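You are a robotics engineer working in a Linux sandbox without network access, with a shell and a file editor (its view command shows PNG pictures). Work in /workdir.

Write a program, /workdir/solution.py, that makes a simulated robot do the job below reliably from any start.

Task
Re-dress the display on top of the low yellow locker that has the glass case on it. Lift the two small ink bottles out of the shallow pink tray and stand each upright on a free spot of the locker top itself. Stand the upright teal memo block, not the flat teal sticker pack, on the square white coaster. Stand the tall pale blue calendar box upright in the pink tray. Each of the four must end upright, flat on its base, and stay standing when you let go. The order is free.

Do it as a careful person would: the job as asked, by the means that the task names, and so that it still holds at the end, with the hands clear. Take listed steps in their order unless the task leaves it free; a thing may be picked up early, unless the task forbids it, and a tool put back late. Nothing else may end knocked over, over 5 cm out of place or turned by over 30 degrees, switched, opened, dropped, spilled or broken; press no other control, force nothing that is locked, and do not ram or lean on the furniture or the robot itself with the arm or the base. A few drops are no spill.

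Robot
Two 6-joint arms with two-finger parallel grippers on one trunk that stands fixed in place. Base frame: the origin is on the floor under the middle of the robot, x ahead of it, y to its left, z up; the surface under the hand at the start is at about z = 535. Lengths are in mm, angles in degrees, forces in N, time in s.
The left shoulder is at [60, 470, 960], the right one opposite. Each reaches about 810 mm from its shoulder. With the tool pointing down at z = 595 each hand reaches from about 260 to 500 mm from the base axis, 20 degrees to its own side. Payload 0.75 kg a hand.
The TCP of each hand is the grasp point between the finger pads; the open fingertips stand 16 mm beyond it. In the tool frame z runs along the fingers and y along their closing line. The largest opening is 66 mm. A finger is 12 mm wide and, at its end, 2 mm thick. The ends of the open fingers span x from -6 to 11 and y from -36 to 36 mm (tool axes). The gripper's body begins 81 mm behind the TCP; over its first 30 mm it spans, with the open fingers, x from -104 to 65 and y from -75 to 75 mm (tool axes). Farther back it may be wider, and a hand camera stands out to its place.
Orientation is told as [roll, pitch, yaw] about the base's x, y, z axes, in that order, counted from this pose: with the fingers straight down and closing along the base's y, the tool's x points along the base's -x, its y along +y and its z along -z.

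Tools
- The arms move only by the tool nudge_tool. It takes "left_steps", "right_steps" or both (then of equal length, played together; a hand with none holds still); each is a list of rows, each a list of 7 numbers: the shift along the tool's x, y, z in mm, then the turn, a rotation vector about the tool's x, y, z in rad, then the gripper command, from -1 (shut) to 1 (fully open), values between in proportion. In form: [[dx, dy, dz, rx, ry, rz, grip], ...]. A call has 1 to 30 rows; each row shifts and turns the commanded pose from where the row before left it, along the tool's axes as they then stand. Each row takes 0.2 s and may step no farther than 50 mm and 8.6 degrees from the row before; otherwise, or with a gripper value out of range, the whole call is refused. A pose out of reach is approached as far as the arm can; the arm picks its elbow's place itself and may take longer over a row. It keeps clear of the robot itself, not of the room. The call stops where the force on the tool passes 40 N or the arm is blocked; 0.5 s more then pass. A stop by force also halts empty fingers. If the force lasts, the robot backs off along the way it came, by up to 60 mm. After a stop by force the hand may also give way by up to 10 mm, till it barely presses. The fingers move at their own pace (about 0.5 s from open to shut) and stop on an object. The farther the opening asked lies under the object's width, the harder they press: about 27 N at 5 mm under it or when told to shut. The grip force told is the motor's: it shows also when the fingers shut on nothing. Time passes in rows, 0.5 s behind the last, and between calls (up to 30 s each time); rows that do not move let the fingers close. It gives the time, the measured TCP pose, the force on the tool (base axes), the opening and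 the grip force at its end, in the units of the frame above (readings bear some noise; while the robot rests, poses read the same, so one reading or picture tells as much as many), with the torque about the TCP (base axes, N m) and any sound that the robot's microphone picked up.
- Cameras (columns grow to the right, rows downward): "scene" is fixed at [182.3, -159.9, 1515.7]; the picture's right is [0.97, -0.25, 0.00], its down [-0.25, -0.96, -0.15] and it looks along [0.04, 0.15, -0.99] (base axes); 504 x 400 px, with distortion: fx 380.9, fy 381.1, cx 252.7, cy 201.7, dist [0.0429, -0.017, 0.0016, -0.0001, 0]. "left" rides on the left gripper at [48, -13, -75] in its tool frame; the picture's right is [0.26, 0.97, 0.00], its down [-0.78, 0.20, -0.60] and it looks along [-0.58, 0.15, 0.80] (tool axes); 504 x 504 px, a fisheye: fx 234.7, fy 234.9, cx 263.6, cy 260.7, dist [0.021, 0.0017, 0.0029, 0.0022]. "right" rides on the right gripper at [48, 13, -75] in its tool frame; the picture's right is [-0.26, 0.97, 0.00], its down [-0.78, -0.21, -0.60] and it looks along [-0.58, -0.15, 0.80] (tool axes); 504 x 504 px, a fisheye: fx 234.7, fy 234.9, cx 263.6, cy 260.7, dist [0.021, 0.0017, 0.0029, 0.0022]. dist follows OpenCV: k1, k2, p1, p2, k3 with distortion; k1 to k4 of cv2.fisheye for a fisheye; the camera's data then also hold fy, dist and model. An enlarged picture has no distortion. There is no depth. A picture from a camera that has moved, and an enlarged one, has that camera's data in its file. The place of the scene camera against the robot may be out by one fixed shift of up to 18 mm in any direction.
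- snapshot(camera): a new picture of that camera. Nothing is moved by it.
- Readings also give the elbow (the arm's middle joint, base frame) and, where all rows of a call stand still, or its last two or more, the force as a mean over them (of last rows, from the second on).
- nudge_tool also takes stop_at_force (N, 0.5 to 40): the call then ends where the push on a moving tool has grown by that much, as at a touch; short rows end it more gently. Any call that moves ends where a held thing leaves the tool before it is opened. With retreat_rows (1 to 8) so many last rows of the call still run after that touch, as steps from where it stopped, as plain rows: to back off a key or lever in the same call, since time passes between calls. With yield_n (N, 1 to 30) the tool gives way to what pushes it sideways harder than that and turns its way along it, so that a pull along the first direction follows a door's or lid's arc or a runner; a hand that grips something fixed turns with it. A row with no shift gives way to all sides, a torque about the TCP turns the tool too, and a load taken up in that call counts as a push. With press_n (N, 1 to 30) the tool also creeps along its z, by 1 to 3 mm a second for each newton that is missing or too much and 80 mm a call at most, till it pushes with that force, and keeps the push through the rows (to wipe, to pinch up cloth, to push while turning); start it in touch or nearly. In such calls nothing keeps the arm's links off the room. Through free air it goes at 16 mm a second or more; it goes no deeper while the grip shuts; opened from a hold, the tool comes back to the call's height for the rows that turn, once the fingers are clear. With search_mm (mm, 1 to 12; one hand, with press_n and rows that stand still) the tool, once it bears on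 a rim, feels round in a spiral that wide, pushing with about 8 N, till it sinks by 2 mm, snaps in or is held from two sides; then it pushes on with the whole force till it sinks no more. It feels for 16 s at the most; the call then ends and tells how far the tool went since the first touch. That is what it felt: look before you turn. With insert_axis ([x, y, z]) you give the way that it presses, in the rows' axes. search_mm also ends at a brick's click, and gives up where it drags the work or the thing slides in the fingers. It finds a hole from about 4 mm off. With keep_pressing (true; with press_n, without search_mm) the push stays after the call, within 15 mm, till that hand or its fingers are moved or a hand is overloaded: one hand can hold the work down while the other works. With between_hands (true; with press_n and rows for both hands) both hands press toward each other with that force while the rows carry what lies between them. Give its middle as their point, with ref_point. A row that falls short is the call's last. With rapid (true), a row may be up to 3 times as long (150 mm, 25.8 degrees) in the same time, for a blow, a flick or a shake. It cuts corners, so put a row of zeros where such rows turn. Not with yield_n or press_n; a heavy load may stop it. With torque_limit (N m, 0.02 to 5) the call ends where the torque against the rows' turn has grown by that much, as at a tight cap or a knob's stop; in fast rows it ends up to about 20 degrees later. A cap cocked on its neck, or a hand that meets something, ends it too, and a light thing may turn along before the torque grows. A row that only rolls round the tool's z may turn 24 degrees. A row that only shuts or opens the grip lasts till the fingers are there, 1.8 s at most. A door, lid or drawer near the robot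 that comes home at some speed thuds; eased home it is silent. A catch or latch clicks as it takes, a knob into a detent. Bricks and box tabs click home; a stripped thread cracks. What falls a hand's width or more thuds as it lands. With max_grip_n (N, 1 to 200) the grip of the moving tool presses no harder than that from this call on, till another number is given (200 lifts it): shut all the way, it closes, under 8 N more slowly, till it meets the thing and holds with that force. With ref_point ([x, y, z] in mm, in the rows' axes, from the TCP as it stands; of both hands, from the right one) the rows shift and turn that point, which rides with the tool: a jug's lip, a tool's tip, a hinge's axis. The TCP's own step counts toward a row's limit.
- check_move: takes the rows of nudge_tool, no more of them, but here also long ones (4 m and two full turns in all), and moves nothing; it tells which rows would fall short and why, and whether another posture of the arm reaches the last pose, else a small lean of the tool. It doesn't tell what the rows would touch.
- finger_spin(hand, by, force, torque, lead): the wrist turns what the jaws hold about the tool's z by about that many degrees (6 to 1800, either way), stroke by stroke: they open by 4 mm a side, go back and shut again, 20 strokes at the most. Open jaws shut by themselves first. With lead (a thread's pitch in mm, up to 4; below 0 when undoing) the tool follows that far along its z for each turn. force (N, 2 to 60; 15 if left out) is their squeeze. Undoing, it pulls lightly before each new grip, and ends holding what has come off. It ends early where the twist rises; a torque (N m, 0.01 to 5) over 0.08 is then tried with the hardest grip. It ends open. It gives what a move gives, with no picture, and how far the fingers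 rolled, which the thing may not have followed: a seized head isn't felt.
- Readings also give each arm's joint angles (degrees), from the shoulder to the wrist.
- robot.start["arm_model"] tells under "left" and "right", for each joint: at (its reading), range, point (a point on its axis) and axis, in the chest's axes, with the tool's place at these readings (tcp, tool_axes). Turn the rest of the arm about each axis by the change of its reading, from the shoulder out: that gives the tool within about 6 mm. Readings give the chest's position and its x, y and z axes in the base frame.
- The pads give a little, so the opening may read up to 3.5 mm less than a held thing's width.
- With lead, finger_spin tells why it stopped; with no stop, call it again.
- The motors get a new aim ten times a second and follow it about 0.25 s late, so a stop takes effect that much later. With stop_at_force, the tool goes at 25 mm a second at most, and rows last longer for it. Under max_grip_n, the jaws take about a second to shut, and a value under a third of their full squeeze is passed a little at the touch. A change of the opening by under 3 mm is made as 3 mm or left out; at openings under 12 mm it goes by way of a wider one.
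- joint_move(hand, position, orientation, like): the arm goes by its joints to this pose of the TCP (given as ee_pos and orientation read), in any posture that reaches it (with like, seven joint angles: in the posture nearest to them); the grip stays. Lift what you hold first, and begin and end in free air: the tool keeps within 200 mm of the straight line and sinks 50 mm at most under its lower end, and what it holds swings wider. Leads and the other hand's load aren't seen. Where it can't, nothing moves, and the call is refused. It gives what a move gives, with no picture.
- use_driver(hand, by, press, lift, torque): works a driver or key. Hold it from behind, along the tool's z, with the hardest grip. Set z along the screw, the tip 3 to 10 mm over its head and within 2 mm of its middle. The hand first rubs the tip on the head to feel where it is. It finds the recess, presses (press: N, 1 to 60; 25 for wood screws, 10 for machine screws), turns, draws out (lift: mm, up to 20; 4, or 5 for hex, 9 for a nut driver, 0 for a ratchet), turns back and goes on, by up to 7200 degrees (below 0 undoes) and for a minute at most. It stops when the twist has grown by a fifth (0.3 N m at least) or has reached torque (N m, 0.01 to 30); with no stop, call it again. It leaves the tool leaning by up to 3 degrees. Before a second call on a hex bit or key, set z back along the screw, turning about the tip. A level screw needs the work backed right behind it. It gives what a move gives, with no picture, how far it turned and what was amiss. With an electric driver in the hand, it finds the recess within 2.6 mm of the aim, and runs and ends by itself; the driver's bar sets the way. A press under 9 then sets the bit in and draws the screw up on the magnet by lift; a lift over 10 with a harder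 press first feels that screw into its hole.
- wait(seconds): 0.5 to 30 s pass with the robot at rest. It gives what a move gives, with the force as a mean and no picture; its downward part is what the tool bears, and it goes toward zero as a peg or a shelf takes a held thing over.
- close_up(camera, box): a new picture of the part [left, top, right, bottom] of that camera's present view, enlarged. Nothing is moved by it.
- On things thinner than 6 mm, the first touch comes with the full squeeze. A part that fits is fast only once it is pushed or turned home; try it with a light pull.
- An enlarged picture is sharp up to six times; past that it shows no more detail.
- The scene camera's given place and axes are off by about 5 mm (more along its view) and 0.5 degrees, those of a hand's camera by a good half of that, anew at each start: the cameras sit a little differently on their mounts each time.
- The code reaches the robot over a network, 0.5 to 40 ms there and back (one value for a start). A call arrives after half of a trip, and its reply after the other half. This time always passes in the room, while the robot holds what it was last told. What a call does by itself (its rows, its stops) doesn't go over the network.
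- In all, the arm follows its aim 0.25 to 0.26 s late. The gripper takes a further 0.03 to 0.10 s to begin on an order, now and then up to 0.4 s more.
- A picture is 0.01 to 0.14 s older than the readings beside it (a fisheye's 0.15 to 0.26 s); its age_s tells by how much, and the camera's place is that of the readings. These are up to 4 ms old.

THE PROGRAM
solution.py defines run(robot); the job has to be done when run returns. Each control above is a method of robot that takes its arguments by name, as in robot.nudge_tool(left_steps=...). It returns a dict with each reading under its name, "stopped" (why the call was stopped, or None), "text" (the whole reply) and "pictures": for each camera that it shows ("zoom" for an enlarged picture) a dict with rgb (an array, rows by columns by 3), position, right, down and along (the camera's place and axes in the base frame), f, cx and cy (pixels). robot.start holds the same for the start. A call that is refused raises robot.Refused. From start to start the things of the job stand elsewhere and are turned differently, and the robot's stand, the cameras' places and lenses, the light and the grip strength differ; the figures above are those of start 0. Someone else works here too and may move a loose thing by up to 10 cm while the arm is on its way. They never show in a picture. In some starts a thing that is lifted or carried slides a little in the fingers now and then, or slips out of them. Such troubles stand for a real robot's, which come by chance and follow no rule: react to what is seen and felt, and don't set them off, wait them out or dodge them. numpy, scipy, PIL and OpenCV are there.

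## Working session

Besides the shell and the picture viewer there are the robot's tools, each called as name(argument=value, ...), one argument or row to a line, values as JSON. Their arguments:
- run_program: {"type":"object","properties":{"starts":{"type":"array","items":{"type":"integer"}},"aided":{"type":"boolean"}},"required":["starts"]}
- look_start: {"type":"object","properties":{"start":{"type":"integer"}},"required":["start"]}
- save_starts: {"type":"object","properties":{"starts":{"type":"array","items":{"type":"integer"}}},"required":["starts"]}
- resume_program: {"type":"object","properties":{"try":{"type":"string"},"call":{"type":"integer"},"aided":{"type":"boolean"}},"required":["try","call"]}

Start 0 reads:
time: 0.0
left_ee_pos: [286.0, 36.5, 785.1]
left_orientation: [1.0, 0.5, -0.1]
left_ft_force: [0.9, -0.5, 0.2]
left_wrist_torque: [-0.05, -0.01, -0.01]
left_gripper_width: 66.0
left_grip_force: 0.0
left_joint angles: [62.5, 40.8, 0.0, 82.1, 0.0, 58.2, 62.3]
left_elbow: [172.0, 256.0, 1148.1]
right_ee_pos: [371.4, -307.8, 806.3]
right_orientation: [-0.3, 0.7, 0.2]
right_ft_force: [-0.1, 0.1, -1.1]
right_wrist_torque: [0.02, -0.01, 0.0]
right_gripper_width: 66.0
right_grip_force: 0.1
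right_joint angles: [27.5, 18.2, 0.0, 119.1, 0.1, 43.5, 27.1]
right_elbow: [193.0, -401.0, 1225.9]
chest position: [0.1, 0.0, 960.0]
chest axes: [[1.0, 0.0, 0.0], [0.0, 1.0, 0.0], [0.0, 0.0, 1.0]]
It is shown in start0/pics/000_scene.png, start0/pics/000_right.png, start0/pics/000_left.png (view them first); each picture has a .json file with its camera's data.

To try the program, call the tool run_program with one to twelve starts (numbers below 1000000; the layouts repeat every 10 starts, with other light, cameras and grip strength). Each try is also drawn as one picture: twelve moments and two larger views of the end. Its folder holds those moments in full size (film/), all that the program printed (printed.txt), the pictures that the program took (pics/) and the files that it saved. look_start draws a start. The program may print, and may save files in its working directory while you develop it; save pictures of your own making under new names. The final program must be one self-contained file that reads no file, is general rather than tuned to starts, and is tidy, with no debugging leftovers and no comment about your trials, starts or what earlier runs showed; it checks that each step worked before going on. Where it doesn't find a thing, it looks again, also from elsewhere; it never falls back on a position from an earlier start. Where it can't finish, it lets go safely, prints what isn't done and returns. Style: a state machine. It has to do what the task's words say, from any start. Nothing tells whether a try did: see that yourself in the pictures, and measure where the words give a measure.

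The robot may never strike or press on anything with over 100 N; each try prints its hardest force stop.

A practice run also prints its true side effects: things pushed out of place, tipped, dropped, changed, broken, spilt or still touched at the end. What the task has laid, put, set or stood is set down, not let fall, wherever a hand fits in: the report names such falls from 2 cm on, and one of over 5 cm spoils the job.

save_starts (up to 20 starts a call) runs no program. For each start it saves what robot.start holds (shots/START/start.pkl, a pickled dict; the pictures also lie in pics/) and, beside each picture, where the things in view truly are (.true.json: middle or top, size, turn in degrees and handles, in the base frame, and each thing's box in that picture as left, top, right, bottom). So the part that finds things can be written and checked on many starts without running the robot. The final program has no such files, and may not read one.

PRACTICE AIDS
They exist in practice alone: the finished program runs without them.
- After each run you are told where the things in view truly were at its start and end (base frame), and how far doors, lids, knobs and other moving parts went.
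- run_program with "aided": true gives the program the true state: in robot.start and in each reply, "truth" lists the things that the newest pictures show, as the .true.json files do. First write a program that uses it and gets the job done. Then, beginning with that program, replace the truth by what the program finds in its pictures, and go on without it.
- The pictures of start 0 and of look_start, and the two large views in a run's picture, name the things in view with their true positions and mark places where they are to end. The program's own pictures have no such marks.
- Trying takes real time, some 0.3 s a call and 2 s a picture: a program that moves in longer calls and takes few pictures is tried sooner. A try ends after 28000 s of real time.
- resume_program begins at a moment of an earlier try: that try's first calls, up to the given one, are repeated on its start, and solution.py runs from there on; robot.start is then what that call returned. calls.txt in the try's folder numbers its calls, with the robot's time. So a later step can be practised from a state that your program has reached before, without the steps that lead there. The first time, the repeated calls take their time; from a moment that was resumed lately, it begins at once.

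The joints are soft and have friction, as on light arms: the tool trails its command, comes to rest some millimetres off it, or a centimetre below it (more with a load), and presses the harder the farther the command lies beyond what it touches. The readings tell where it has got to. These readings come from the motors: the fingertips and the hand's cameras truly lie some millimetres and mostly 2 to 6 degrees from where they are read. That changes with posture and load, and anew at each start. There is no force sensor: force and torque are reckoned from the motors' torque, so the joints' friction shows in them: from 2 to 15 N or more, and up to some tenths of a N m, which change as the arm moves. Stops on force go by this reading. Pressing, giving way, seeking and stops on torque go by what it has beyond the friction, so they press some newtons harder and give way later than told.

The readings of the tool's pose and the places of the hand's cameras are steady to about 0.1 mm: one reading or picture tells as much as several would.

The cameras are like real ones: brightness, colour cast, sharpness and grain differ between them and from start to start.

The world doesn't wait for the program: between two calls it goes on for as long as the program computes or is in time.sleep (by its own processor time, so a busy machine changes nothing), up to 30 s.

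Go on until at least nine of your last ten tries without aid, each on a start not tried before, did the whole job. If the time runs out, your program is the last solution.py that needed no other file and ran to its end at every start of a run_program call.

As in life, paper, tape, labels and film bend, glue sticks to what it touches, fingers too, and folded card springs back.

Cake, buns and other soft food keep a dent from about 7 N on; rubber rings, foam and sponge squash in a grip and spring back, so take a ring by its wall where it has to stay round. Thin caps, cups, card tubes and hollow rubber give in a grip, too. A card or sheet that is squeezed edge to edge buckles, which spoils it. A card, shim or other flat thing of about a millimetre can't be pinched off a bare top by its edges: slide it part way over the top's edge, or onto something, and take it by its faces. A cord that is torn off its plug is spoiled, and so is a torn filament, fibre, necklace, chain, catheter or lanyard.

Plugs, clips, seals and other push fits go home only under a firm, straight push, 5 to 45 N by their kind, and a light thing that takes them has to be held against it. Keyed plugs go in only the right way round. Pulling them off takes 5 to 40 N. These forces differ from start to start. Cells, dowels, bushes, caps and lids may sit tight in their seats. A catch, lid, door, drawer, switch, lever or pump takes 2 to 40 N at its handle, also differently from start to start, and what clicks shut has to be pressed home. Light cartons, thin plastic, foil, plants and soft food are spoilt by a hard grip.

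```bash
cd /workdir; ls -laR . | head -50; cat start0/pics/*.json; nproc; python3 -V; pip list 2>/dev/null
```

```text
.:
total 16
drwxr-xr-x  4 agent agent 4096 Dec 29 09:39 .
drwxr-xr-x 22 root  root  4096 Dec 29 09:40 ..
drwxr-xr-x  2 agent agent 4096 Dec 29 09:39 pics
drwxr-xr-x  3 agent agent 4096 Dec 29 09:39 start0

./pics:
total 8
drwxr-xr-x 2 agent agent 4096 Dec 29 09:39 .
drwxr-xr-x 4 agent agent 4096 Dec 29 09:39 ..

./start0:
total 12
drwxr-xr-x 3 agent agent 4096 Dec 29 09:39 .
drwxr-xr-x 4 agent agent 4096 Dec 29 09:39 ..
drwxr-xr-x 2 agent agent 4096 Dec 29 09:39 pics

./start0/pics:
total 1092
drwxr-xr-x 2 agent agent   4096 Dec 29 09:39 .
drwxr-xr-x 3 agent agent   4096 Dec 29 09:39 ..
-rw-r--r-- 1 agent agent    267 Jan  1  1970 000_left.json
-rw-r--r-- 1 agent agent 397784 Jan  1  1970 000_left.png
-rw-r--r-- 1 agent agent    269 Jan  1  1970 000_right.json
-rw-r--r-- 1 agent agent 365480 Jan  1  1970 000_right.png
-rw-r--r-- 1 agent agent    275 Jan  1  1970 000_scene.json
-rw-r--r-- 1 agent agent 327004 Jan  1  1970 000_scene.png
{"position": [238.9, 23.3, 859.4], "right": [-0.253, 0.9673, 0.0203], "down": [0.7824, 0.1922, 0.5923], "along": [0.5691, 0.1657, -0.8054], "f": 234.7, "cx": 263.6, "cy": 260.7, "fy": 234.9, "dist": [0.021, 0.0017, 0.0029, 0.0022], "model": "fisheye", "age_s": 0.192}{"position": [324.7, -295.6, 882.6], "right": [0.2525, 0.9676, -0.0083], "down": [0.784, -0.1996, 0.5877], "along": [0.567, -0.1549, -0.809], "f": 234.7, "cx": 263.6, "cy": 260.7, "fy": 234.9, "dist": [0.021, 0.0017, 0.0029, 0.0022], "model": "fisheye", "age_s": 0.245}{"position": [182.3, -159.9, 1515.7], "right": [0.9683, -0.2497, 0.0], "down": [-0.2468, -0.9569, -0.1533], "along": [0.0383, 0.1485, -0.9882], "f": 380.9, "cx": 252.7, "cy": 201.7, "fy": 381.1, "dist":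 [0.0429, -0.017, 0.0016, -0.0001, 0], "model": "radial", "age_s": 0.085}2
Python 3.13.15
```

View /workdir/start0/pics/000_scene.png

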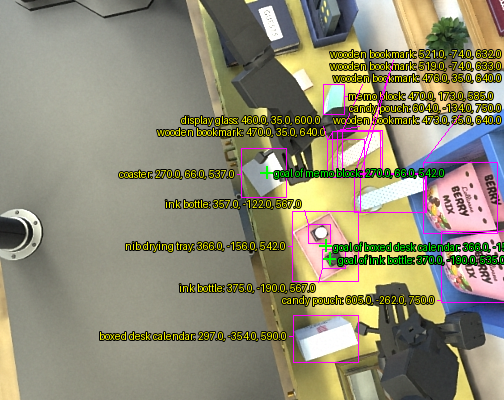

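View /workdir/start0/pics/000_right.png

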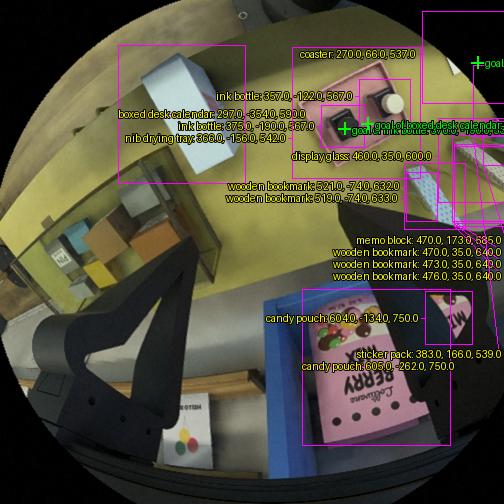

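View /workdir/start0/pics/000_left.png

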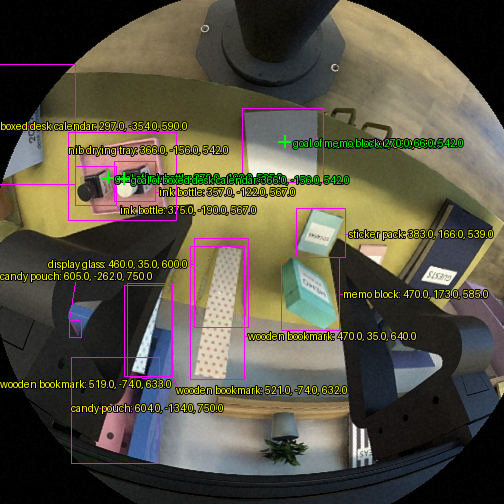

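save_starts(
  starts=[0,1,2,3,4,5,6,7,8,9,10,11,12,13,14,15,16,17,18,19],
)

```text
shots/0: start.pkl, pics/000_scene.true.json, pics/000_right.true.json, pics/000_left.true.json
shots/1: start.pkl, pics/000_scene.true.json, pics/000_right.true.json, pics/000_left.true.json
shots/2: start.pkl, pics/000_scene.true.json, pics/000_right.true.json, pics/000_left.true.json
shots/3: start.pkl, pics/000_scene.true.json, pics/000_right.true.json, pics/000_left.true.json
shots/4: start.pkl, pics/000_scene.true.json, pics/000_right.true.json, pics/000_left.true.json
shots/5: start.pkl, pics/000_scene.true.json, pics/000_right.true.json, pics/000_left.true.json
shots/6: start.pkl, pics/000_scene.true.json, pics/000_right.true.json, pics/000_left.true.json
shots/7: start.pkl, pics/000_scene.true.json, pics/000_right.true.json, pics/000_left.true.json
shots/8: start.pkl, pics/000_scene.true.json, pics/000_right.true.json, pics/000_left.true.json
shots/9: start.pkl, pics/000_scene.true.json, pics/000_right.true.json, pics/000_left.true.json
shots/10: start.pkl, pics/000_scene.true.json, pics/000_right.true.json, pics/000_left.true.json
shots/11: start.pkl, pics/000_scene.true.json, pics/000_right.true.json, pics/000_left.true.json
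shots/12: start.pkl, pics/000_scene.true.json, pics/000_right.true.json, pics/000_left.true.json
shots/13: start.pkl, pics/000_scene.true.json, pics/000_right.true.json, pics/000_left.true.json
shots/14: start.pkl, pics/000_scene.true.json, pics/000_right.true.json, pics/000_left.true.json
shots/15: start.pkl, pics/000_scene.true.json, pics/000_right.true.json, pics/000_left.true.json
shots/16: start.pkl, pics/000_scene.true.json, pics/000_right.true.json, pics/000_left.true.json
shots/17: start.pkl, pics/000_scene.true.json, pics/000_right.true.json, pics/000_left.true.json
shots/18: start.pkl, pics/000_scene.true.json, pics/000_right.true.json, pics/000_left.true.json
shots/19: start.pkl, pics/000_scene.true.json, pics/000_right.true.json, pics/000_left.true.json
```

```bash
cd /workdir; ls -R shots | head -40; cat shots/0/pics/*scene*.true.json; python3 -c "
import numpy, scipy, cv2, PIL; print(numpy.__version__, scipy.__version__, cv2.__version__, PIL.__version__)"; python3 -c "import matplotlib"; python3 -c "import sklearn"; python3 -c "import torch"; free -g; which gcc g++ cc
```

```text
shots:
0
1
10
11
12
13
14
15
16
17
18
19
2
3
4
5
6
7
8
9

shots/0:
pics
start.pkl

shots/0/pics:
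000_left.json
000_left.png
000_left.true.json
000_right.json
000_right.png
000_right.true.json
000_scene.json
000_scene.png
000_scene.true.json

shots/1:
pics
start.pkl
{"time_s": 0.0, "things": [{"name": "ink bottle", "centre": [375.0, -190.0, 567.0], "size": [42.0, 34.0, 56.0], "yaw": -166.0, "tilt": 0, "foot_top_z": [539.0, 595.0], "box": [322, 249, 345, 268]}, {"name": "near locker top", "top": [370.0, -190.0, 535.0], "size": [1560.0, 300.0], "yaw": -90.0}, {"name": "ink bottle", "centre": [357.0, -122.0, 567.0], "size": [42.0, 34.0, 56.0], "yaw": -166.0, "tilt": 0, "foot_top_z": [539.0, 595.0], "box": [308, 224, 330, 243]}, {"name": "memo block", "centre": [470.0, 173.0, 585.0], "size": [85.0, 30.0, 100.0], "yaw": 67.0, "tilt": 0, "foot_top_z": [535.0, 635.0], "box": [323, 84, 344, 114]}, {"name": "coaster", "centre": [270.0, 66.0, 537.0], "size": [95.0, 95.0, 4.0], "yaw": -160.0, "tilt": 0, "foot_top_z": [535.0, 539.0], "box": [241, 148, 286, 197]}, {"name": "boxed desk calendar", "centre": [297.0, -354.0, 590.0], "size": [120.0, 45.0, 110.0], "yaw": 4.0, "tilt": 0, "foot_top_z": [535.0, 645.0], "box": [293, 315, 358, 362]}, {"name": "nib drying tray", "centre": [366.0, -156.0, 542.0], "size": [140.0, 110.0, 14.0], "yaw": -76.0, "tilt": 0, "foot_top_z": [535.0, 549.0], "box": [292, 211, 358, 281]}, {"name": "wooden bookmark", "centre": [470.0, 35.0, 640.0], "size": [36.0, 200.0, 2.0], "yaw": -90.0, "tilt": 75, "foot_top_z": [543.0, 737.0], "box": [332, 131, 380, 173]}, {"name": "wooden bookmark", "centre": [473.0, 35.0, 640.0], "size": [36.0, 200.0, 2.0], "yaw": -90.0, "tilt": 75, "foot_top_z": [543.0, 737.0], "box": [337, 130, 382, 173]}, {"name": "wooden bookmark", "centre": [476.0, 35.0, 640.0], "size": [36.0, 200.0, 2.0], "yaw": -90.0, "tilt": 75, "foot_top_z":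 [543.0, 737.0], "box": [342, 130, 382, 170]}, {"name": "candy pouch", "centre": [605.0, -262.0, 750.0], "size": [125.0, 54.0, 180.0], "yaw": -91.0, "tilt": 0, "foot_top_z": [660.0, 840.0], "box": [441, 231, 512, 302]}, {"name": "display glass", "centre": [460.0, 35.0, 600.0], "size": [66.0, 63.0, 130.0], "yaw": 0.0, "tilt": 0, "foot_top_z": [535.0, 665.0], "box": [327, 139, 364, 177]}, {"name": "sticker pack", "centre": [383.0, 166.0, 539.0], "size": [55.0, 75.0, 8.0], "yaw": -90.0, "tilt": 0, "foot_top_z": [535.0, 543.0]}, {"name": "wooden bookmark", "centre": [519.0, -74.0, 633.0], "size": [36.0, 200.0, 2.0], "yaw": -90.0, "tilt": 62, "foot_top_z": [544.0, 721.0], "box": [354, 174, 425, 212]}, {"name": "candy pouch", "centre": [604.0, -134.0, 750.0], "size": [125.0, 54.0, 180.0], "yaw": -89.0, "tilt": 0, "foot_top_z": [660.0, 840.0], "box": [423, 162, 497, 233]}, {"name": "wooden bookmark", "centre": [521.0, -74.0, 632.0], "size": [36.0, 200.0, 2.0], "yaw": -90.0, "tilt": 62, "foot_top_z": [544.0, 721.0], "box": [360, 173, 426, 212]}]}2.3.5 1.16.1 4.12.0 12.3.0
               total        used        free      shared  buff/cache   available
Mem:               3           0           3           0           0           3
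Swap:              0           0           0Traceback (most recent call last):
  File "<string>", line 1, in <module>
    import matplotlib
ModuleNotFoundError: No module named 'matplotlib'
Traceback (most recent call last):
  File "<string>", line 1, in <module>
    import sklearn
ModuleNotFoundError: No module named 'sklearn'
Traceback (most recent call last):
  File "<string>", line 1, in <module>
    import torch
ModuleNotFoundError: No module named 'torch'
which: no gcc in (/usr/local/sbin:/usr/local/bin:/usr/sbin:/usr/bin:/sbin:/bin)
which: no g++ in (/usr/local/sbin:/usr/local/bin:/usr/sbin:/usr/bin:/sbin:/bin)
which: no cc in (/usr/local/sbin:/usr/local/bin:/usr/sbin:/usr/bin:/sbin:/bin)
```

```bash
cd /workdir; mkdir -p dev view; cat > dev/summ.py <<'E'
import json,pickle,sys,numpy as np
for s in map(int,sys.argv[1:]):
    st=pickle.load(open(f'shots/{s}/start.pkl','rb'))
    th={}
    for c in ['scene','left','right']:
        for t in json.load(open(f'shots/{s}/pics/000_{c}.true.json'))['things']:
            th[(t['name'],tuple(t.get('centre',t.get('top'))))]=t
    print('== start',s, 'L',st['left_ee_pos'],st['left_orientation'],'R',st['right_ee_pos'],st['right_orientation'],'cam',st['pictures']['scene']['position'])
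    for k in sorted(th):
        t=th[k]
        print('   ',t['name'],k[1],t['size'],t['yaw'],t.get('tilt'),{a:b for a,b in t.items() if a not in('name','centre','top','size','yaw','tilt','box','foot_top_z')})
E
python3 dev/summ.py 0 1 2 3 4 5 6 7 8 9 10; python3 -c "
import pickle
st=pickle.load(open('shots/0/start.pkl','rb'))
for k,v in st.items():
    if k=='pictures':
        for c,p in v.items(): print(c,{a:(b if a!='rgb' else b.shape) for a,b in p.items()})
    else: print(k,v)
"
```

```text
== start 0 L [286.0, 36.5, 785.1] [1.0, 0.5, -0.1] R [371.4, -307.8, 806.3] [-0.3, 0.7, 0.2] cam [ 182.3 -159.9 1515.7]
    boxed desk calendar (297.0, -354.0, 590.0) [120.0, 45.0, 110.0] 4.0 0 {}
    candy pouch (604.0, -134.0, 750.0) [125.0, 54.0, 180.0] -89.0 0 {}
    candy pouch (605.0, -262.0, 750.0) [125.0, 54.0, 180.0] -91.0 0 {}
    coaster (270.0, 66.0, 537.0) [95.0, 95.0, 4.0] -160.0 0 {}
    display glass (460.0, 35.0, 600.0) [66.0, 63.0, 130.0] 0.0 0 {}
    ink bottle (357.0, -122.0, 567.0) [42.0, 34.0, 56.0] -166.0 0 {}
    ink bottle (375.0, -190.0, 567.0) [42.0, 34.0, 56.0] -166.0 0 {}
    memo block (470.0, 173.0, 585.0) [85.0, 30.0, 100.0] 67.0 0 {}
    near locker top (370.0, -190.0, 535.0) [1560.0, 300.0] -90.0 None {}
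    nib drying tray (366.0, -156.0, 542.0) [140.0, 110.0, 14.0] -76.0 0 {}
    sticker pack (383.0, 166.0, 539.0) [55.0, 75.0, 8.0] -90.0 0 {}
    wooden bookmark (470.0, 35.0, 640.0) [36.0, 200.0, 2.0] -90.0 75 {}
    wooden bookmark (473.0, 35.0, 640.0) [36.0, 200.0, 2.0] -90.0 75 {}
    wooden bookmark (476.0, 35.0, 640.0) [36.0, 200.0, 2.0] -90.0 75 {}
    wooden bookmark (519.0, -74.0, 633.0) [36.0, 200.0, 2.0] -90.0 62 {}
    wooden bookmark (521.0, -74.0, 632.0) [36.0, 200.0, 2.0] -90.0 62 {}
== start 1 L [452.6, 164.8, 863.1] [0.4, 0.6, -0.1] R [475.1, -247.8, 819.6] [-0.4, 1.0, 0.1] cam [ 181.8  -17.8 1518.8]
    boxed desk calendar (477.0, -250.0, 590.0) [120.0, 45.0, 110.0] 158.0 0 {}
    candy pouch (654.0, -84.0, 750.0) [125.0, 54.0, 180.0] -89.0 0 {}
    candy pouch (655.0, -212.0, 750.0) [125.0, 54.0, 180.0] -91.0 0 {}
    candy pouch (721.0, -217.0, 750.0) [125.0, 56.0, 180.0] -91.0 0 {}
    coaster (315.0, 111.0, 537.0) [95.0, 95.0, 4.0] 70.0 0 {}
    display glass (510.0, 85.0, 600.0) [66.0, 63.0, 130.0] 0.0 0 {}
    ink bottle (329.0, -55.0, 567.0) [42.0, 34.0, 56.0] -131.0 0 {}
    ink bottle (381.0, -101.0, 567.0) [42.0, 34.0, 56.0] -131.0 0 {}
    memo block (538.0, 235.0, 585.0) [85.0, 30.0, 100.0] 161.0 0 {}
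    near locker top (420.0, -140.0, 535.0) [1560.0, 300.0] -90.0 None {}
    nib drying tray (355.0, -78.0, 542.0) [140.0, 110.0, 14.0] -41.0 0 {}
    potted plant (723.0, 242.0, 767.0) [77.0, 77.0, 95.0] 85.0 0 {}
    wooden bookmark (520.0, 85.0, 640.0) [36.0, 200.0, 2.0] -90.0 75 {}
    wooden bookmark (523.0, 85.0, 640.0) [36.0, 200.0, 2.0] -90.0 75 {}
    wooden bookmark (526.0, 85.0, 640.0) [36.0, 200.0, 2.0] -90.0 75 {}
    wooden bookmark (569.0, -24.0, 633.0) [36.0, 200.0, 2.0] -90.0 62 {}
== start 2 L [399.4, 120.9, 863.5] [0.5, 0.5, 0.0] R [459.8, -226.6, 839.1] [-0.6, 0.8, 0.1] cam [ 364.7  115.1 1573.4]
    boxed desk calendar (365.0, -242.0, 590.0) [120.0, 45.0, 110.0] 119.0 0 {}
    candy pouch (654.0, -84.0, 750.0) [125.0, 54.0, 180.0] -89.0 0 {}
    candy pouch (655.0, -212.0, 750.0) [125.0, 54.0, 180.0] -91.0 0 {}
    candy pouch (721.0, -217.0, 750.0) [125.0, 56.0, 180.0] -91.0 0 {}
    coaster (351.0, 83.0, 537.0) [95.0, 95.0, 4.0] -100.0 0 {}
    display glass (510.0, 85.0, 600.0) [66.0, 63.0, 130.0] 0.0 0 {}
    ink bottle (312.0, -107.0, 567.0) [42.0, 34.0, 56.0] 162.0 0 {}
    ink bottle (334.0, -41.0, 567.0) [42.0, 34.0, 56.0] 162.0 0 {}
    memo block (564.0, 337.0, 585.0) [85.0, 30.0, 100.0] 5.0 0 {}
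    near locker top (420.0, -140.0, 535.0) [1560.0, 300.0] -90.0 None {}
    nib drying tray (323.0, -74.0, 542.0) [140.0, 110.0, 14.0] -108.0 0 {}
    wooden bookmark (520.0, 85.0, 640.0) [36.0, 200.0, 2.0] -90.0 75 {}
    wooden bookmark (523.0, 85.0, 640.0) [36.0, 200.0, 2.0] -90.0 75 {}
    wooden bookmark (526.0, 85.0, 640.0) [36.0, 200.0, 2.0] -90.0 75 {}
    wooden bookmark (569.0, -24.0, 633.0) [36.0, 200.0, 2.0] -90.0 62 {}
    wooden bookmark (571.0, -24.0, 632.0) [36.0, 200.0, 2.0] -90.0 62 {}
== start 3 L [398.7, 119.7, 791.9] [0.9, 0.8, -0.1] R [440.6, -233.3, 875.1] [-0.3, 0.7, 0.1] cam [ 105.9  244.3 1855.5]
    boxed desk calendar (421.0, -223.0, 590.0) [120.0, 45.0, 110.0] -171.0 0 {}
    candy pouch (655.0, -212.0, 750.0) [125.0, 54.0, 180.0] -91.0 0 {}
    coaster (398.0, 67.0, 537.0) [95.0, 95.0, 4.0] -93.0 0 {}
    display glass (510.0, 85.0, 600.0) [66.0, 63.0, 130.0] 0.0 0 {}
    ink bottle (293.0, -82.0, 567.0) [42.0, 34.0, 56.0] 95.0 0 {}
    ink bottle (363.0, -76.0, 567.0) [42.0, 34.0, 56.0] 95.0 0 {}
    memo block (556.0, 268.0, 585.0) [85.0, 30.0, 100.0] -60.0 0 {}
    near locker top (420.0, -140.0, 535.0) [1560.0, 300.0] -90.0 None {}
    nib drying tray (328.0, -79.0, 542.0) [140.0, 110.0, 14.0] -175.0 0 {}
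    potted plant (648.0, -238.0, 1022.0) [96.0, 96.0, 114.0] 61.0 0 {}
    sticker pack (433.0, 216.0, 539.0) [55.0, 75.0, 8.0] -90.0 0 {}
    wooden bookmark (520.0, 85.0, 640.0) [36.0, 200.0, 2.0] -90.0 75 {}
    wooden bookmark (523.0, 85.0, 640.0) [36.0, 200.0, 2.0] -90.0 75 {}
    wooden bookmark (526.0, 85.0, 640.0) [36.0, 200.0, 2.0] -90.0 75 {}
    wooden bookmark (569.0, -24.0, 633.0) [36.0, 200.0, 2.0] -90.0 62 {}
    wooden bookmark (571.0, -24.0, 632.0) [36.0, 200.0, 2.0] -90.0 62 {}
== start 4 L [338.4, 101.6, 868.4] [0.6, 0.4, -0.1] R [462.3, -308.4, 856.0] [-0.4, 0.9, 0.1] cam [ 546.9 -172.3 1465.5]
    boxed desk calendar (534.0, -263.0, 590.0) [120.0, 45.0, 110.0] 141.0 0 {}
    candy pouch (654.0, -84.0, 750.0) [125.0, 54.0, 180.0] -89.0 0 {}
    candy pouch (655.0, -212.0, 750.0) [125.0, 54.0, 180.0] -91.0 0 {}
    candy pouch (721.0, -217.0, 750.0) [125.0, 56.0, 180.0] -91.0 0 {}
    coaster (391.0, 111.0, 537.0) [95.0, 95.0, 4.0] -64.0 0 {}
    display glass (510.0, 85.0, 600.0) [66.0, 63.0, 130.0] 0.0 0 {}
    enamel pin box (490.0, -440.0, 574.0) [80.0, 70.0, 70.0] -88.0 0 {}
    ink bottle (374.0, -128.0, 567.0) [42.0, 34.0, 56.0] 149.0 0 {}
    ink bottle (410.0, -68.0, 567.0) [42.0, 34.0, 56.0] 149.0 0 {}
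    memo block (548.0, 188.0, 585.0) [85.0, 30.0, 100.0] -57.0 0 {}
    near locker top (420.0, -140.0, 535.0) [1560.0, 300.0] -90.0 None {}
    nib drying tray (392.0, -98.0, 542.0) [140.0, 110.0, 14.0] -121.0 0 {}
    potted plant (648.0, -238.0, 1022.0) [96.0, 96.0, 114.0] 61.0 0 {}
    wooden bookmark (520.0, 85.0, 640.0) [36.0, 200.0, 2.0] -90.0 75 {}
    wooden bookmark (523.0, 85.0, 640.0) [36.0, 200.0, 2.0] -90.0 75 {}
    wooden bookmark (526.0, 85.0, 640.0) [36.0, 200.0, 2.0] -90.0 75 {}
== start 5 L [341.2, 87.5, 821.9] [1.0, 0.8, -0.1] R [363.8, -203.4, 791.4] [-0.7, 0.7, 0.1] cam [ 261.    84.6 1867.2]
    boxed desk calendar (360.0, -225.0, 590.0) [120.0, 45.0, 110.0] 147.0 0 {}
    candy pouch (604.0, -84.0, 750.0) [125.0, 54.0, 180.0] -89.0 0 {}
    candy pouch (605.0, -212.0, 750.0) [125.0, 54.0, 180.0] -91.0 0 {}
    coaster (282.0, 71.0, 537.0) [95.0, 95.0, 4.0] -142.0 0 {}
    display glass (460.0, 85.0, 600.0) [66.0, 63.0, 130.0] 0.0 0 {}
    ink bottle (309.0, -98.0, 567.0) [42.0, 34.0, 56.0] 89.0 0 {}
    ink bottle (379.0, -98.0, 567.0) [42.0, 34.0, 56.0] 89.0 0 {}
    memo block (513.0, 221.0, 585.0) [85.0, 30.0, 100.0] -40.0 0 {}
    near locker top (370.0, -140.0, 535.0) [1560.0, 300.0] -90.0 None {}
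    nib drying tray (344.0, -98.0, 542.0) [140.0, 110.0, 14.0] 179.0 0 {}
    wooden bookmark (470.0, 85.0, 640.0) [36.0, 200.0, 2.0] -90.0 75 {}
    wooden bookmark (473.0, 85.0, 640.0) [36.0, 200.0, 2.0] -90.0 75 {}
    wooden bookmark (476.0, 85.0, 640.0) [36.0, 200.0, 2.0] -90.0 75 {}
    wooden bookmark (519.0, -24.0, 633.0) [36.0, 200.0, 2.0] -90.0 62 {}
    wooden bookmark (521.0, -24.0, 632.0) [36.0, 200.0, 2.0] -90.0 62 {}
    wooden bookmark (524.0, -24.0, 633.0) [36.0, 200.0, 2.0] -90.0 62 {}
== start 6 L [346.1, 65.4, 777.7] [0.9, 0.5, -0.1] R [434.2, -292.7, 870.4] [-0.3, 0.8, 0.1] cam [ 183.2  -17.6 1523.4]
    boxed desk calendar (383.0, -326.0, 590.0) [120.0, 45.0, 110.0] -164.0 0 {}
    candy pouch (605.0, -262.0, 750.0) [125.0, 54.0, 180.0] -91.0 0 {}
    coaster (262.0, 108.0, 537.0) [95.0, 95.0, 4.0] -139.0 0 {}
    display glass (460.0, 35.0, 600.0) [66.0, 63.0, 130.0] 0.0 0 {}
    ink bottle (297.0, -181.0, 567.0) [42.0, 34.0, 56.0] 140.0 0 {}
    ink bottle (341.0, -127.0, 567.0) [42.0, 34.0, 56.0] 140.0 0 {}
    memo block (500.0, 175.0, 585.0) [85.0, 30.0, 100.0] 142.0 0 {}
    near locker top (370.0, -190.0, 535.0) [1560.0, 300.0] -90.0 None {}
    nib drying tray (319.0, -154.0, 542.0) [140.0, 110.0, 14.0] -130.0 0 {}
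    sticker pack (383.0, 166.0, 539.0) [55.0, 75.0, 8.0] -90.0 0 {}
    wooden bookmark (470.0, 35.0, 640.0) [36.0, 200.0, 2.0] -90.0 75 {}
    wooden bookmark (473.0, 35.0, 640.0) [36.0, 200.0, 2.0] -90.0 75 {}
    wooden bookmark (476.0, 35.0, 640.0) [36.0, 200.0, 2.0] -90.0 75 {}
    wooden bookmark (519.0, -74.0, 633.0) [36.0, 200.0, 2.0] -90.0 62 {}
    wooden bookmark (521.0, -74.0, 632.0) [36.0, 200.0, 2.0] -90.0 62 {}
    wooden bookmark (524.0, -74.0, 633.0) [36.0, 200.0, 2.0] -90.0 62 {}
== start 7 L [342.1, 87.1, 854.6] [0.6, 0.5, 0.0] R [406.2, -374.0, 856.6] [-0.3, 0.8, 0.1] cam [ 252.2   48.9 1562.1]
    boxed desk calendar (314.0, -291.0, 590.0) [120.0, 45.0, 110.0] 110.0 0 {}
    candy pouch (605.0, -262.0, 750.0) [125.0, 54.0, 180.0] -91.0 0 {}
    candy pouch (671.0, -267.0, 750.0) [125.0, 56.0, 180.0] -91.0 0 {}
    coaster (262.0, 7.0, 537.0) [95.0, 95.0, 4.0] 61.0 0 {}
    display glass (460.0, 35.0, 600.0) [66.0, 63.0, 130.0] 0.0 0 {}
    enamel pin box (440.0, -490.0, 574.0) [80.0, 70.0, 70.0] -88.0 0 {}
    ink bottle (425.0, -184.0, 567.0) [42.0, 34.0, 56.0] -107.0 0 {}
    ink bottle (493.0, -204.0, 567.0) [42.0, 34.0, 56.0] -107.0 0 {}
    memo block (505.0, 268.0, 585.0) [85.0, 30.0, 100.0] -82.0 0 {}
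    near locker top (370.0, -190.0, 535.0) [1560.0, 300.0] -90.0 None {}
    nib drying tray (459.0, -194.0, 542.0) [140.0, 110.0, 14.0] -17.0 0 {}
    potted plant (598.0, -288.0, 1022.0) [96.0, 96.0, 114.0] 61.0 0 {}
    wooden bookmark (470.0, 35.0, 640.0) [36.0, 200.0, 2.0] -90.0 75 {}
    wooden bookmark (473.0, 35.0, 640.0) [36.0, 200.0, 2.0] -90.0 75 {}
    wooden bookmark (476.0, 35.0, 640.0) [36.0, 200.0, 2.0] -90.0 75 {}
    wooden bookmark (519.0, -74.0, 633.0) [36.0, 200.0, 2.0] -90.0 62 {}
== start 8 L [287.5, 24.2, 809.3] [0.8, 0.4, 0.0] R [342.6, -239.5, 872.0] [-0.6, 0.6, 0.1] cam [ 164.8 -267.7 1863.7]
    boxed desk calendar (474.0, -329.0, 590.0) [120.0, 45.0, 110.0] 38.0 0 {}
    candy pouch (605.0, -262.0, 750.0) [125.0, 54.0, 180.0] -91.0 0 {}
    coaster (276.0, 33.0, 537.0) [95.0, 95.0, 4.0] -150.0 0 {}
    display glass (460.0, 35.0, 600.0) [66.0, 63.0, 130.0] 0.0 0 {}
    ink bottle (306.0, -189.0, 567.0) [42.0, 34.0, 56.0] -15.0 0 {}
    ink bottle (324.0, -121.0, 567.0) [42.0, 34.0, 56.0] -15.0 0 {}
    memo block (525.0, 169.0, 585.0) [85.0, 30.0, 100.0] -150.0 0 {}
    near locker top (370.0, -190.0, 535.0) [1560.0, 300.0] -90.0 None {}
    nib drying tray (315.0, -155.0, 542.0) [140.0, 110.0, 14.0] 75.0 0 {}
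    potted plant (598.0, -288.0, 1022.0) [96.0, 96.0, 114.0] 61.0 0 {}
    wooden bookmark (470.0, 35.0, 640.0) [36.0, 200.0, 2.0] -90.0 75 {}
    wooden bookmark (473.0, 35.0, 640.0) [36.0, 200.0, 2.0] -90.0 75 {}
    wooden bookmark (476.0, 35.0, 640.0) [36.0, 200.0, 2.0] -90.0 75 {}
    wooden bookmark (519.0, -74.0, 633.0) [36.0, 200.0, 2.0] -90.0 62 {}
    wooden bookmark (521.0, -74.0, 632.0) [36.0, 200.0, 2.0] -90.0 62 {}
    wooden bookmark (524.0, -74.0, 633.0) [36.0, 200.0, 2.0] -90.0 62 {}
== start 9 L [339.6, 96.2, 852.0] [0.9, 0.6, -0.1] R [400.6, -227.9, 866.0] [-0.5, 0.8, 0.1] cam [ 597.6  -84.8 1451.7]
    boxed desk calendar (530.0, -156.0, 590.0) [120.0, 45.0, 110.0] 84.0 0 {}
    candy pouch (654.0, -84.0, 750.0) [125.0, 54.0, 180.0] -89.0 0 {}
    candy pouch (655.0, -212.0, 750.0) [125.0, 54.0, 180.0] -91.0 0 {}
    coaster (361.0, 82.0, 537.0) [95.0, 95.0, 4.0] -10.0 0 {}
    display glass (510.0, 85.0, 600.0) [66.0, 63.0, 130.0] 0.0 0 {}
    ink bottle (319.0, -79.0, 567.0) [42.0, 34.0, 56.0] 110.0 0 {}
    ink bottle (385.0, -55.0, 567.0) [42.0, 34.0, 56.0] 110.0 0 {}
    memo block (552.0, 197.0, 585.0) [85.0, 30.0, 100.0] 29.0 0 {}
    near locker top (420.0, -140.0, 535.0) [1560.0, 300.0] -90.0 None {}
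    nib drying tray (352.0, -67.0, 542.0) [140.0, 110.0, 14.0] -160.0 0 {}
    wooden bookmark (520.0, 85.0, 640.0) [36.0, 200.0, 2.0] -90.0 75 {}
    wooden bookmark (523.0, 85.0, 640.0) [36.0, 200.0, 2.0] -90.0 75 {}
    wooden bookmark (526.0, 85.0, 640.0) [36.0, 200.0, 2.0] -90.0 75 {}
    wooden bookmark (569.0, -24.0, 633.0) [36.0, 200.0, 2.0] -90.0 62 {}
    wooden bookmark (571.0, -24.0, 632.0) [36.0, 200.0, 2.0] -90.0 62 {}
    wooden bookmark (574.0, -24.0, 633.0) [36.0, 200.0, 2.0] -90.0 62 {}
== start 10 L [286.9, 29.4, 768.3] [1.1, 0.5, -0.1] R [387.0, -251.5, 867.7] [-0.6, 0.8, 0.1] cam [ 140.   -61.6 1515.1]
    boxed desk calendar (297.0, -354.0, 590.0) [120.0, 45.0, 110.0] 4.0 0 {}
    candy pouch (604.0, -134.0, 750.0) [125.0, 54.0, 180.0] -89.0 0 {}
    candy pouch (605.0, -262.0, 750.0) [125.0, 54.0, 180.0] -91.0 0 {}
    coaster (270.0, 66.0, 537.0) [95.0, 95.0, 4.0] -160.0 0 {}
    display glass (460.0, 35.0, 600.0) [66.0, 63.0, 130.0] 0.0 0 {}
    ink bottle (357.0, -122.0, 567.0) [42.0, 34.0, 56.0] -166.0 0 {}
    ink bottle (375.0, -190.0, 567.0) [42.0, 34.0, 56.0] -166.0 0 {}
    memo block (470.0, 173.0, 585.0) [85.0, 30.0, 100.0] 67.0 0 {}
    near locker top (370.0, -190.0, 535.0) [1560.0, 300.0] -90.0 None {}
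    nib drying tray (366.0, -156.0, 542.0) [140.0, 110.0, 14.0] -76.0 0 {}
    sticker pack (383.0, 166.0, 539.0) [55.0, 75.0, 8.0] -90.0 0 {}
    wooden bookmark (470.0, 35.0, 640.0) [36.0, 200.0, 2.0] -90.0 75 {}
    wooden bookmark (473.0, 35.0, 640.0) [36.0, 200.0, 2.0] -90.0 75 {}
    wooden bookmark (476.0, 35.0, 640.0) [36.0, 200.0, 2.0] -90.0 75 {}
    wooden bookmark (519.0, -74.0, 633.0) [36.0, 200.0, 2.0] -90.0 62 {}
    wooden bookmark (521.0, -74.0, 632.0) [36.0, 200.0, 2.0] -90.0 62 {}
stopped None
text time: 0.0
left_ee_pos: [286.0, 36.5, 785.1]
left_orientation: [1.0, 0.5, -0.1]
left_ft_force: [0.9, -0.5, 0.2]
left_wrist_torque: [-0.05, -0.01, -0.01]
left_gripper_width: 66.0
left_grip_force: 0.0
left_joint angles: [62.5, 40.8, 0.0, 82.1, 0.0, 58.2, 62.3]
left_elbow: [172.0, 256.0, 1148.1]
right_ee_pos: [371.4, -307.8, 806.3]
right_orientation: [-0.3, 0.7, 0.2]
right_ft_force: [-0.1, 0.1, -1.1]
right_wrist_torque: [0.02, -0.01, 0.0]
right_gripper_width: 66.0
right_grip_force: 0.1
right_joint angles: [27.5, 18.2, 0.0, 119.1, 0.1, 43.5, 27.1]
right_elbow: [193.0, -401.0, 1225.9]
chest position: [0.1, 0.0, 960.0]
chest axes: [[1.0, 0.0, 0.0], [0.0, 1.0, 0.0], [0.0, 0.0, 1.0]]
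time 0.0
left_ee_pos [286.0, 36.5, 785.1]
left_orientation [1.0, 0.5, -0.1]
left_ft_force [0.9, -0.5, 0.2]
left_wrist_torque [-0.05, -0.01, -0.01]
left_gripper_width 66.0
left_grip_force 0.0
left_joint angles [62.5, 40.8, 0.0, 82.1, 0.0, 58.2, 62.3]
left_elbow [172.0, 256.0, 1148.1]
right_ee_pos [371.4, -307.8, 806.3]
right_orientation [-0.3, 0.7, 0.2]
right_ft_force [-0.1, 0.1, -1.1]
right_wrist_torque [0.02, -0.01, 0.0]
right_gripper_width 66.0
right_grip_force 0.1
right_joint angles [27.5, 18.2, 0.0, 119.1, 0.1, 43.5, 27.1]
right_elbow [193.0, -401.0, 1225.9]
chest position [0.1, 0.0, 960.0]
chest axes [[1.0, 0.0, 0.0], [0.0, 1.0, 0.0], [0.0, 0.0, 1.0]]
scene {'position': array([ 182.3, -159.9, 1515.7]), 'right': array([ 0.9683, -0.2497,  0.    ]), 'down': array([-0.2468, -0.9569, -0.1533]), 'along': array([ 0.0383,  0.1485, -0.9882]), 'f': 380.9, 'cx': 252.7, 'cy': 201.7, 'fy': 381.1, 'dist': array([ 0.0429, -0.017 ,  0.0016, -0.0001,  0.    ]), 'model': 'radial', 'age_s': 0.085, 'rgb': (400, 504, 3)}
right {'position': array([ 324.7, -295.6,  882.6]), 'right': array([ 0.2525,  0.9676, -0.0083]), 'down': array([ 0.784 , -0.1996,  0.5877]), 'along': array([ 0.567 , -0.1549, -0.809 ]), 'f': 234.7, 'cx': 263.6, 'cy': 260.7, 'fy': 234.9, 'dist': array([0.021 , 0.0017, 0.0029, 0.0022]), 'model': 'fisheye', 'age_s': 0.245, 'rgb': (504, 504, 3)}
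left {'position': array([238.9,  23.3, 859.4]), 'right': array([-0.253 ,  0.9673,  0.0203]), 'down': array([0.7824, 0.1922, 0.5923]), 'along': array([ 0.5691,  0.1657, -0.8054]), 'f': 234.7, 'cx': 263.6, 'cy': 260.7, 'fy': 234.9, 'dist': array([0.021 , 0.0017, 0.0029, 0.0022]), 'model': 'fisheye', 'age_s': 0.192, 'rgb': (504, 504, 3)}
arm_model {'left': {'at': [62.46, 40.85, 0.0, 82.1, 0.02, 58.24, 62.27], 'range': [[-175.0, 175.0], [-104.0, 70.0], [0.0, 0.0], [2.0, 178.0], [-175.0, 175.0], [-105.0, 126.0], [-175.0, 175.0]], 'point': [[60.0, 470.0, -48.1], [60.0, 470.0, 0.0], [60.0, 470.0, 0.0], [171.5, 256.1, 188.0], [249.1, 107.3, 79.2], [287.9, 32.8, 24.8], [286.9, 34.8, -79.9]], 'axis': [[0.0, 0.0, -1.0], [0.8867, 0.4624, 0.0], [0.0, 0.0, 0.0], [0.8867, 0.4624, 0.0], [-0.388, 0.7441, 0.5439], [0.8866, 0.4625, -0.0003], [0.0099, -0.0182, 0.9998]], 'slides': [False, False, False, False, False, False, False], 'tcp': [286.1, 36.5, -174.9], 'tool_axes': [[-1.0, 0.0022, 0.0091], [0.0024, 0.9998, 0.0181], [-0.0091, 0.0182, -0.9998]]}, 'right': {'at': [27.48, 18.16, 0.0, 119.09, 0.11, 43.53, 27.12], 'range': [[-175.0, 175.0], [-104.0, 70.0], [0.0, 0.0], [2.0, 178.0], [-175.0, 175.0], [-105.0, 126.0], [-175.0, 175.0]], 'point': [[60.0, -470.0, -48.0], [60.0, -470.0, 0.0], [60.0, -470.0, 0.0], [193.2, -400.7, 266.5], [313.6, -338.1, 119.6], [373.8, -306.8, 46.2], [372.5, -307.3, -58.6]], 'axis': [[0.0, 0.0, 1.0], [-0.4614, 0.8872, 0.0], [0.0, 0.0, 0.0], [-0.4614, 0.8872, 0.0], [0.6021, 0.3131, -0.7344], [-0.4601, 0.8879, 0.0013], [-0.0127, -0.0051, -0.9999]], 'slides': [False, False, False, False, False, False, False], 'tcp': [371.3, -307.8, -153.6], 'tool_axes': [[-0.9999, -0.0039, 0.012], [-0.004, 1.0, -0.0051], [-0.012, -0.0051, -0.9999]]}}
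```

```bash
cd /workdir; cat > dev/mont.py <<'E'
import pickle,sys,numpy as np,cv2
cam=sys.argv[1]; out=sys.argv[2]; ss=list(map(int,sys.argv[3:]))
ims=[]
for s in ss:
    st=pickle.load(open(f'shots/{s}/start.pkl','rb'))
    im=np.ascontiguousarray(st['pictures'][cam]['rgb'][:,:,::-1])
    cv2.putText(im,str(s),(5,25),0,0.9,(0,0,255),2)
    ims.append(im)
n=3
while len(ims)%n: ims.append(ims[0]*0)
cv2.imwrite(out,np.vstack([np.hstack(ims[i:i+n]) for i in range(0,len(ims),n)]))
E
python3 dev/mont.py scene view/s1.png 0 1 2 3 4 5 6 7 8; python3 dev/mont.py scene view/s2.png 9 10 11 12 13 14 15 16 17
```

```text
(no output)
```

View /workdir/view/s1.png

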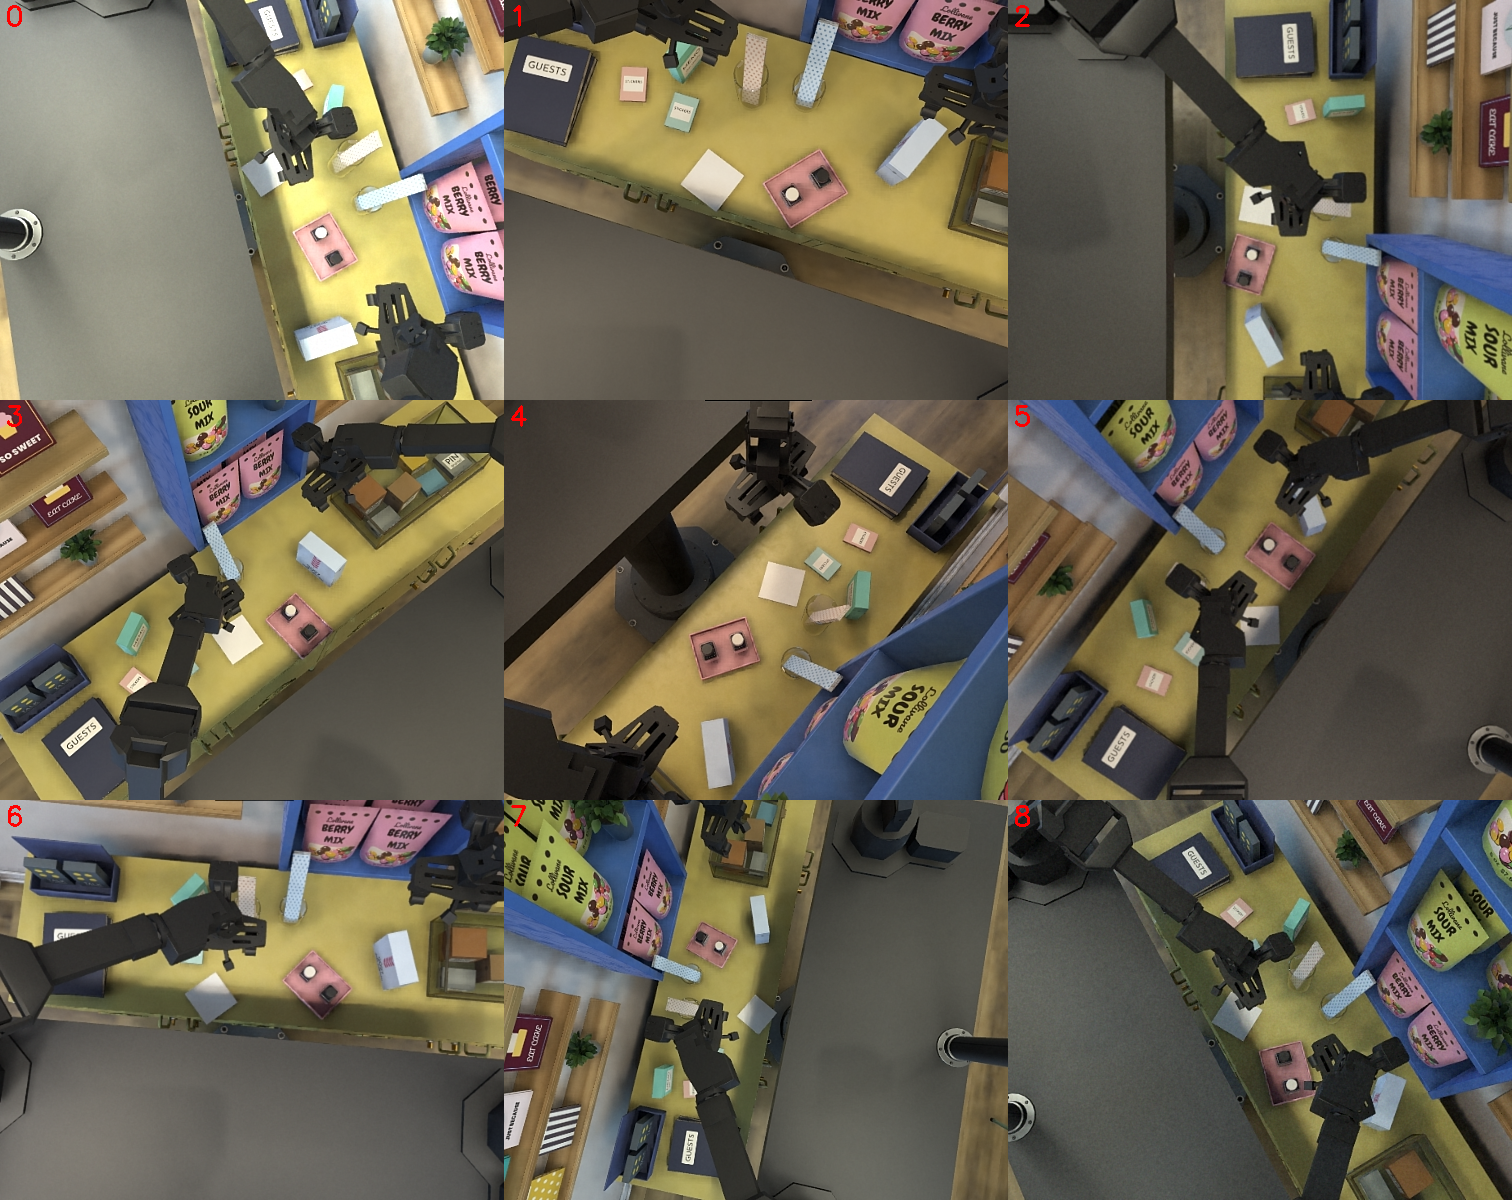

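View /workdir/view/s2.png

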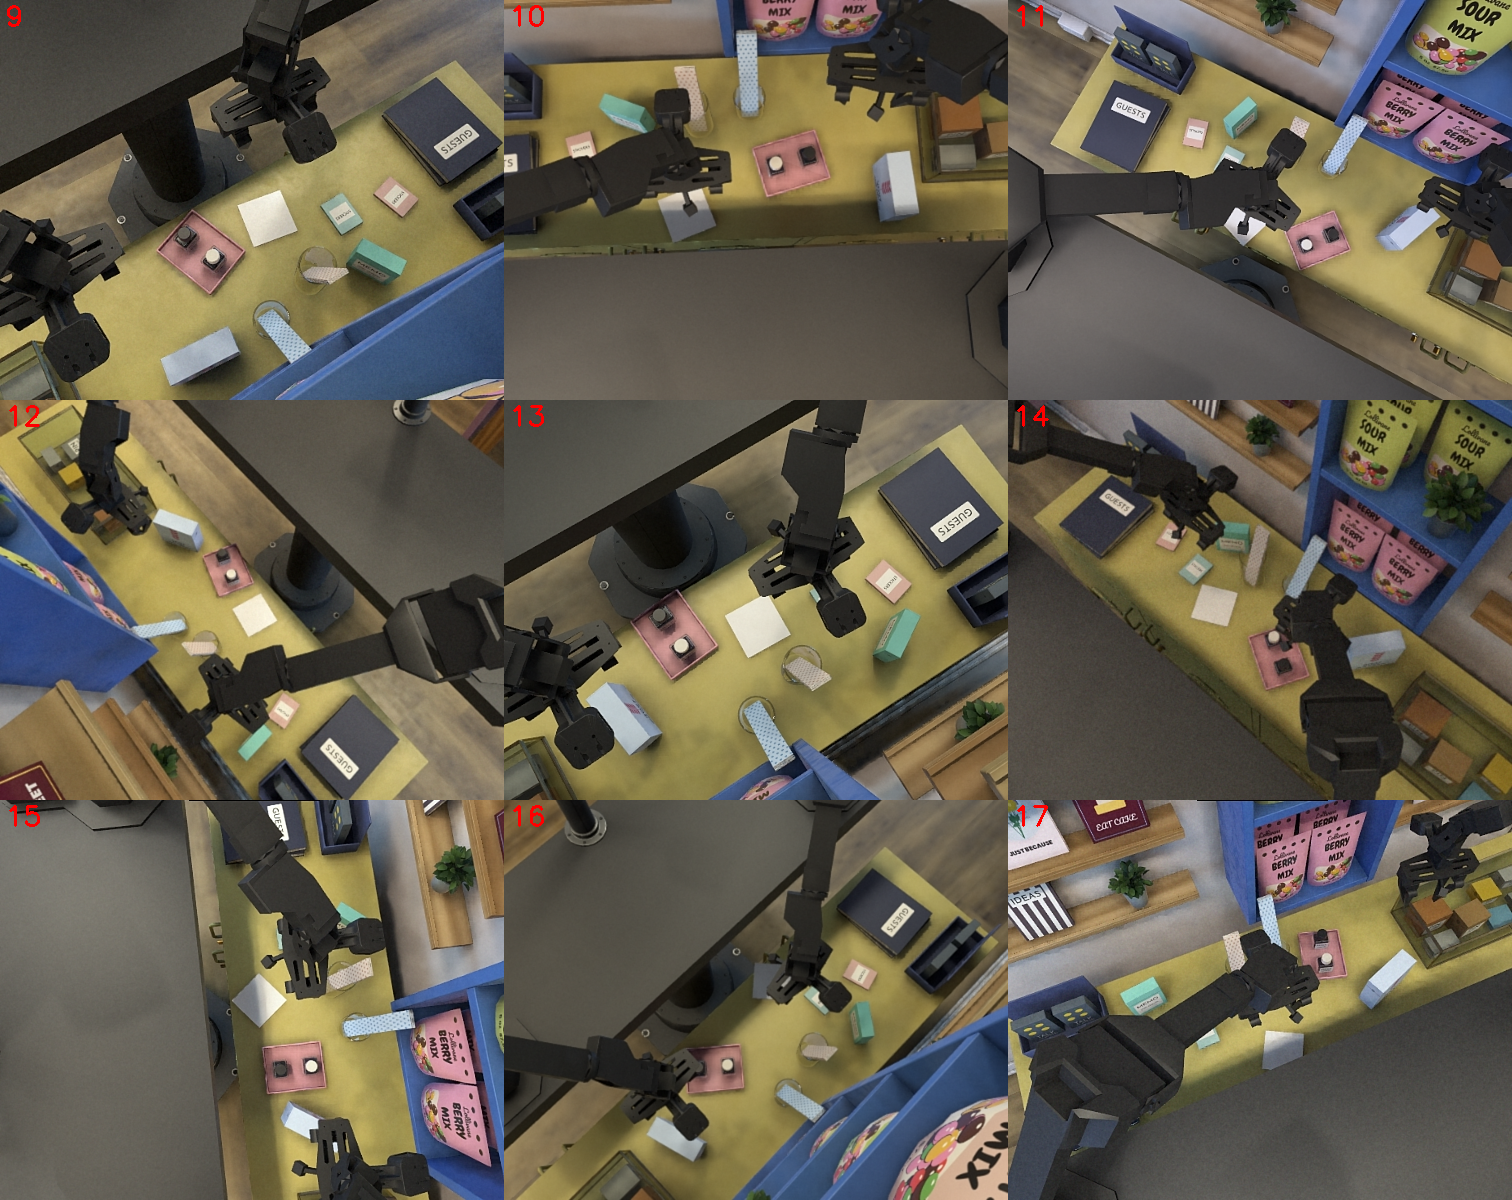

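```bash
cd /workdir; python3 dev/mont.py left view/l1.png 1 2 4 7 8 9; python3 dev/mont.py right view/r1.png 1 2 4 7 8 9
```

```text
(no output)
```

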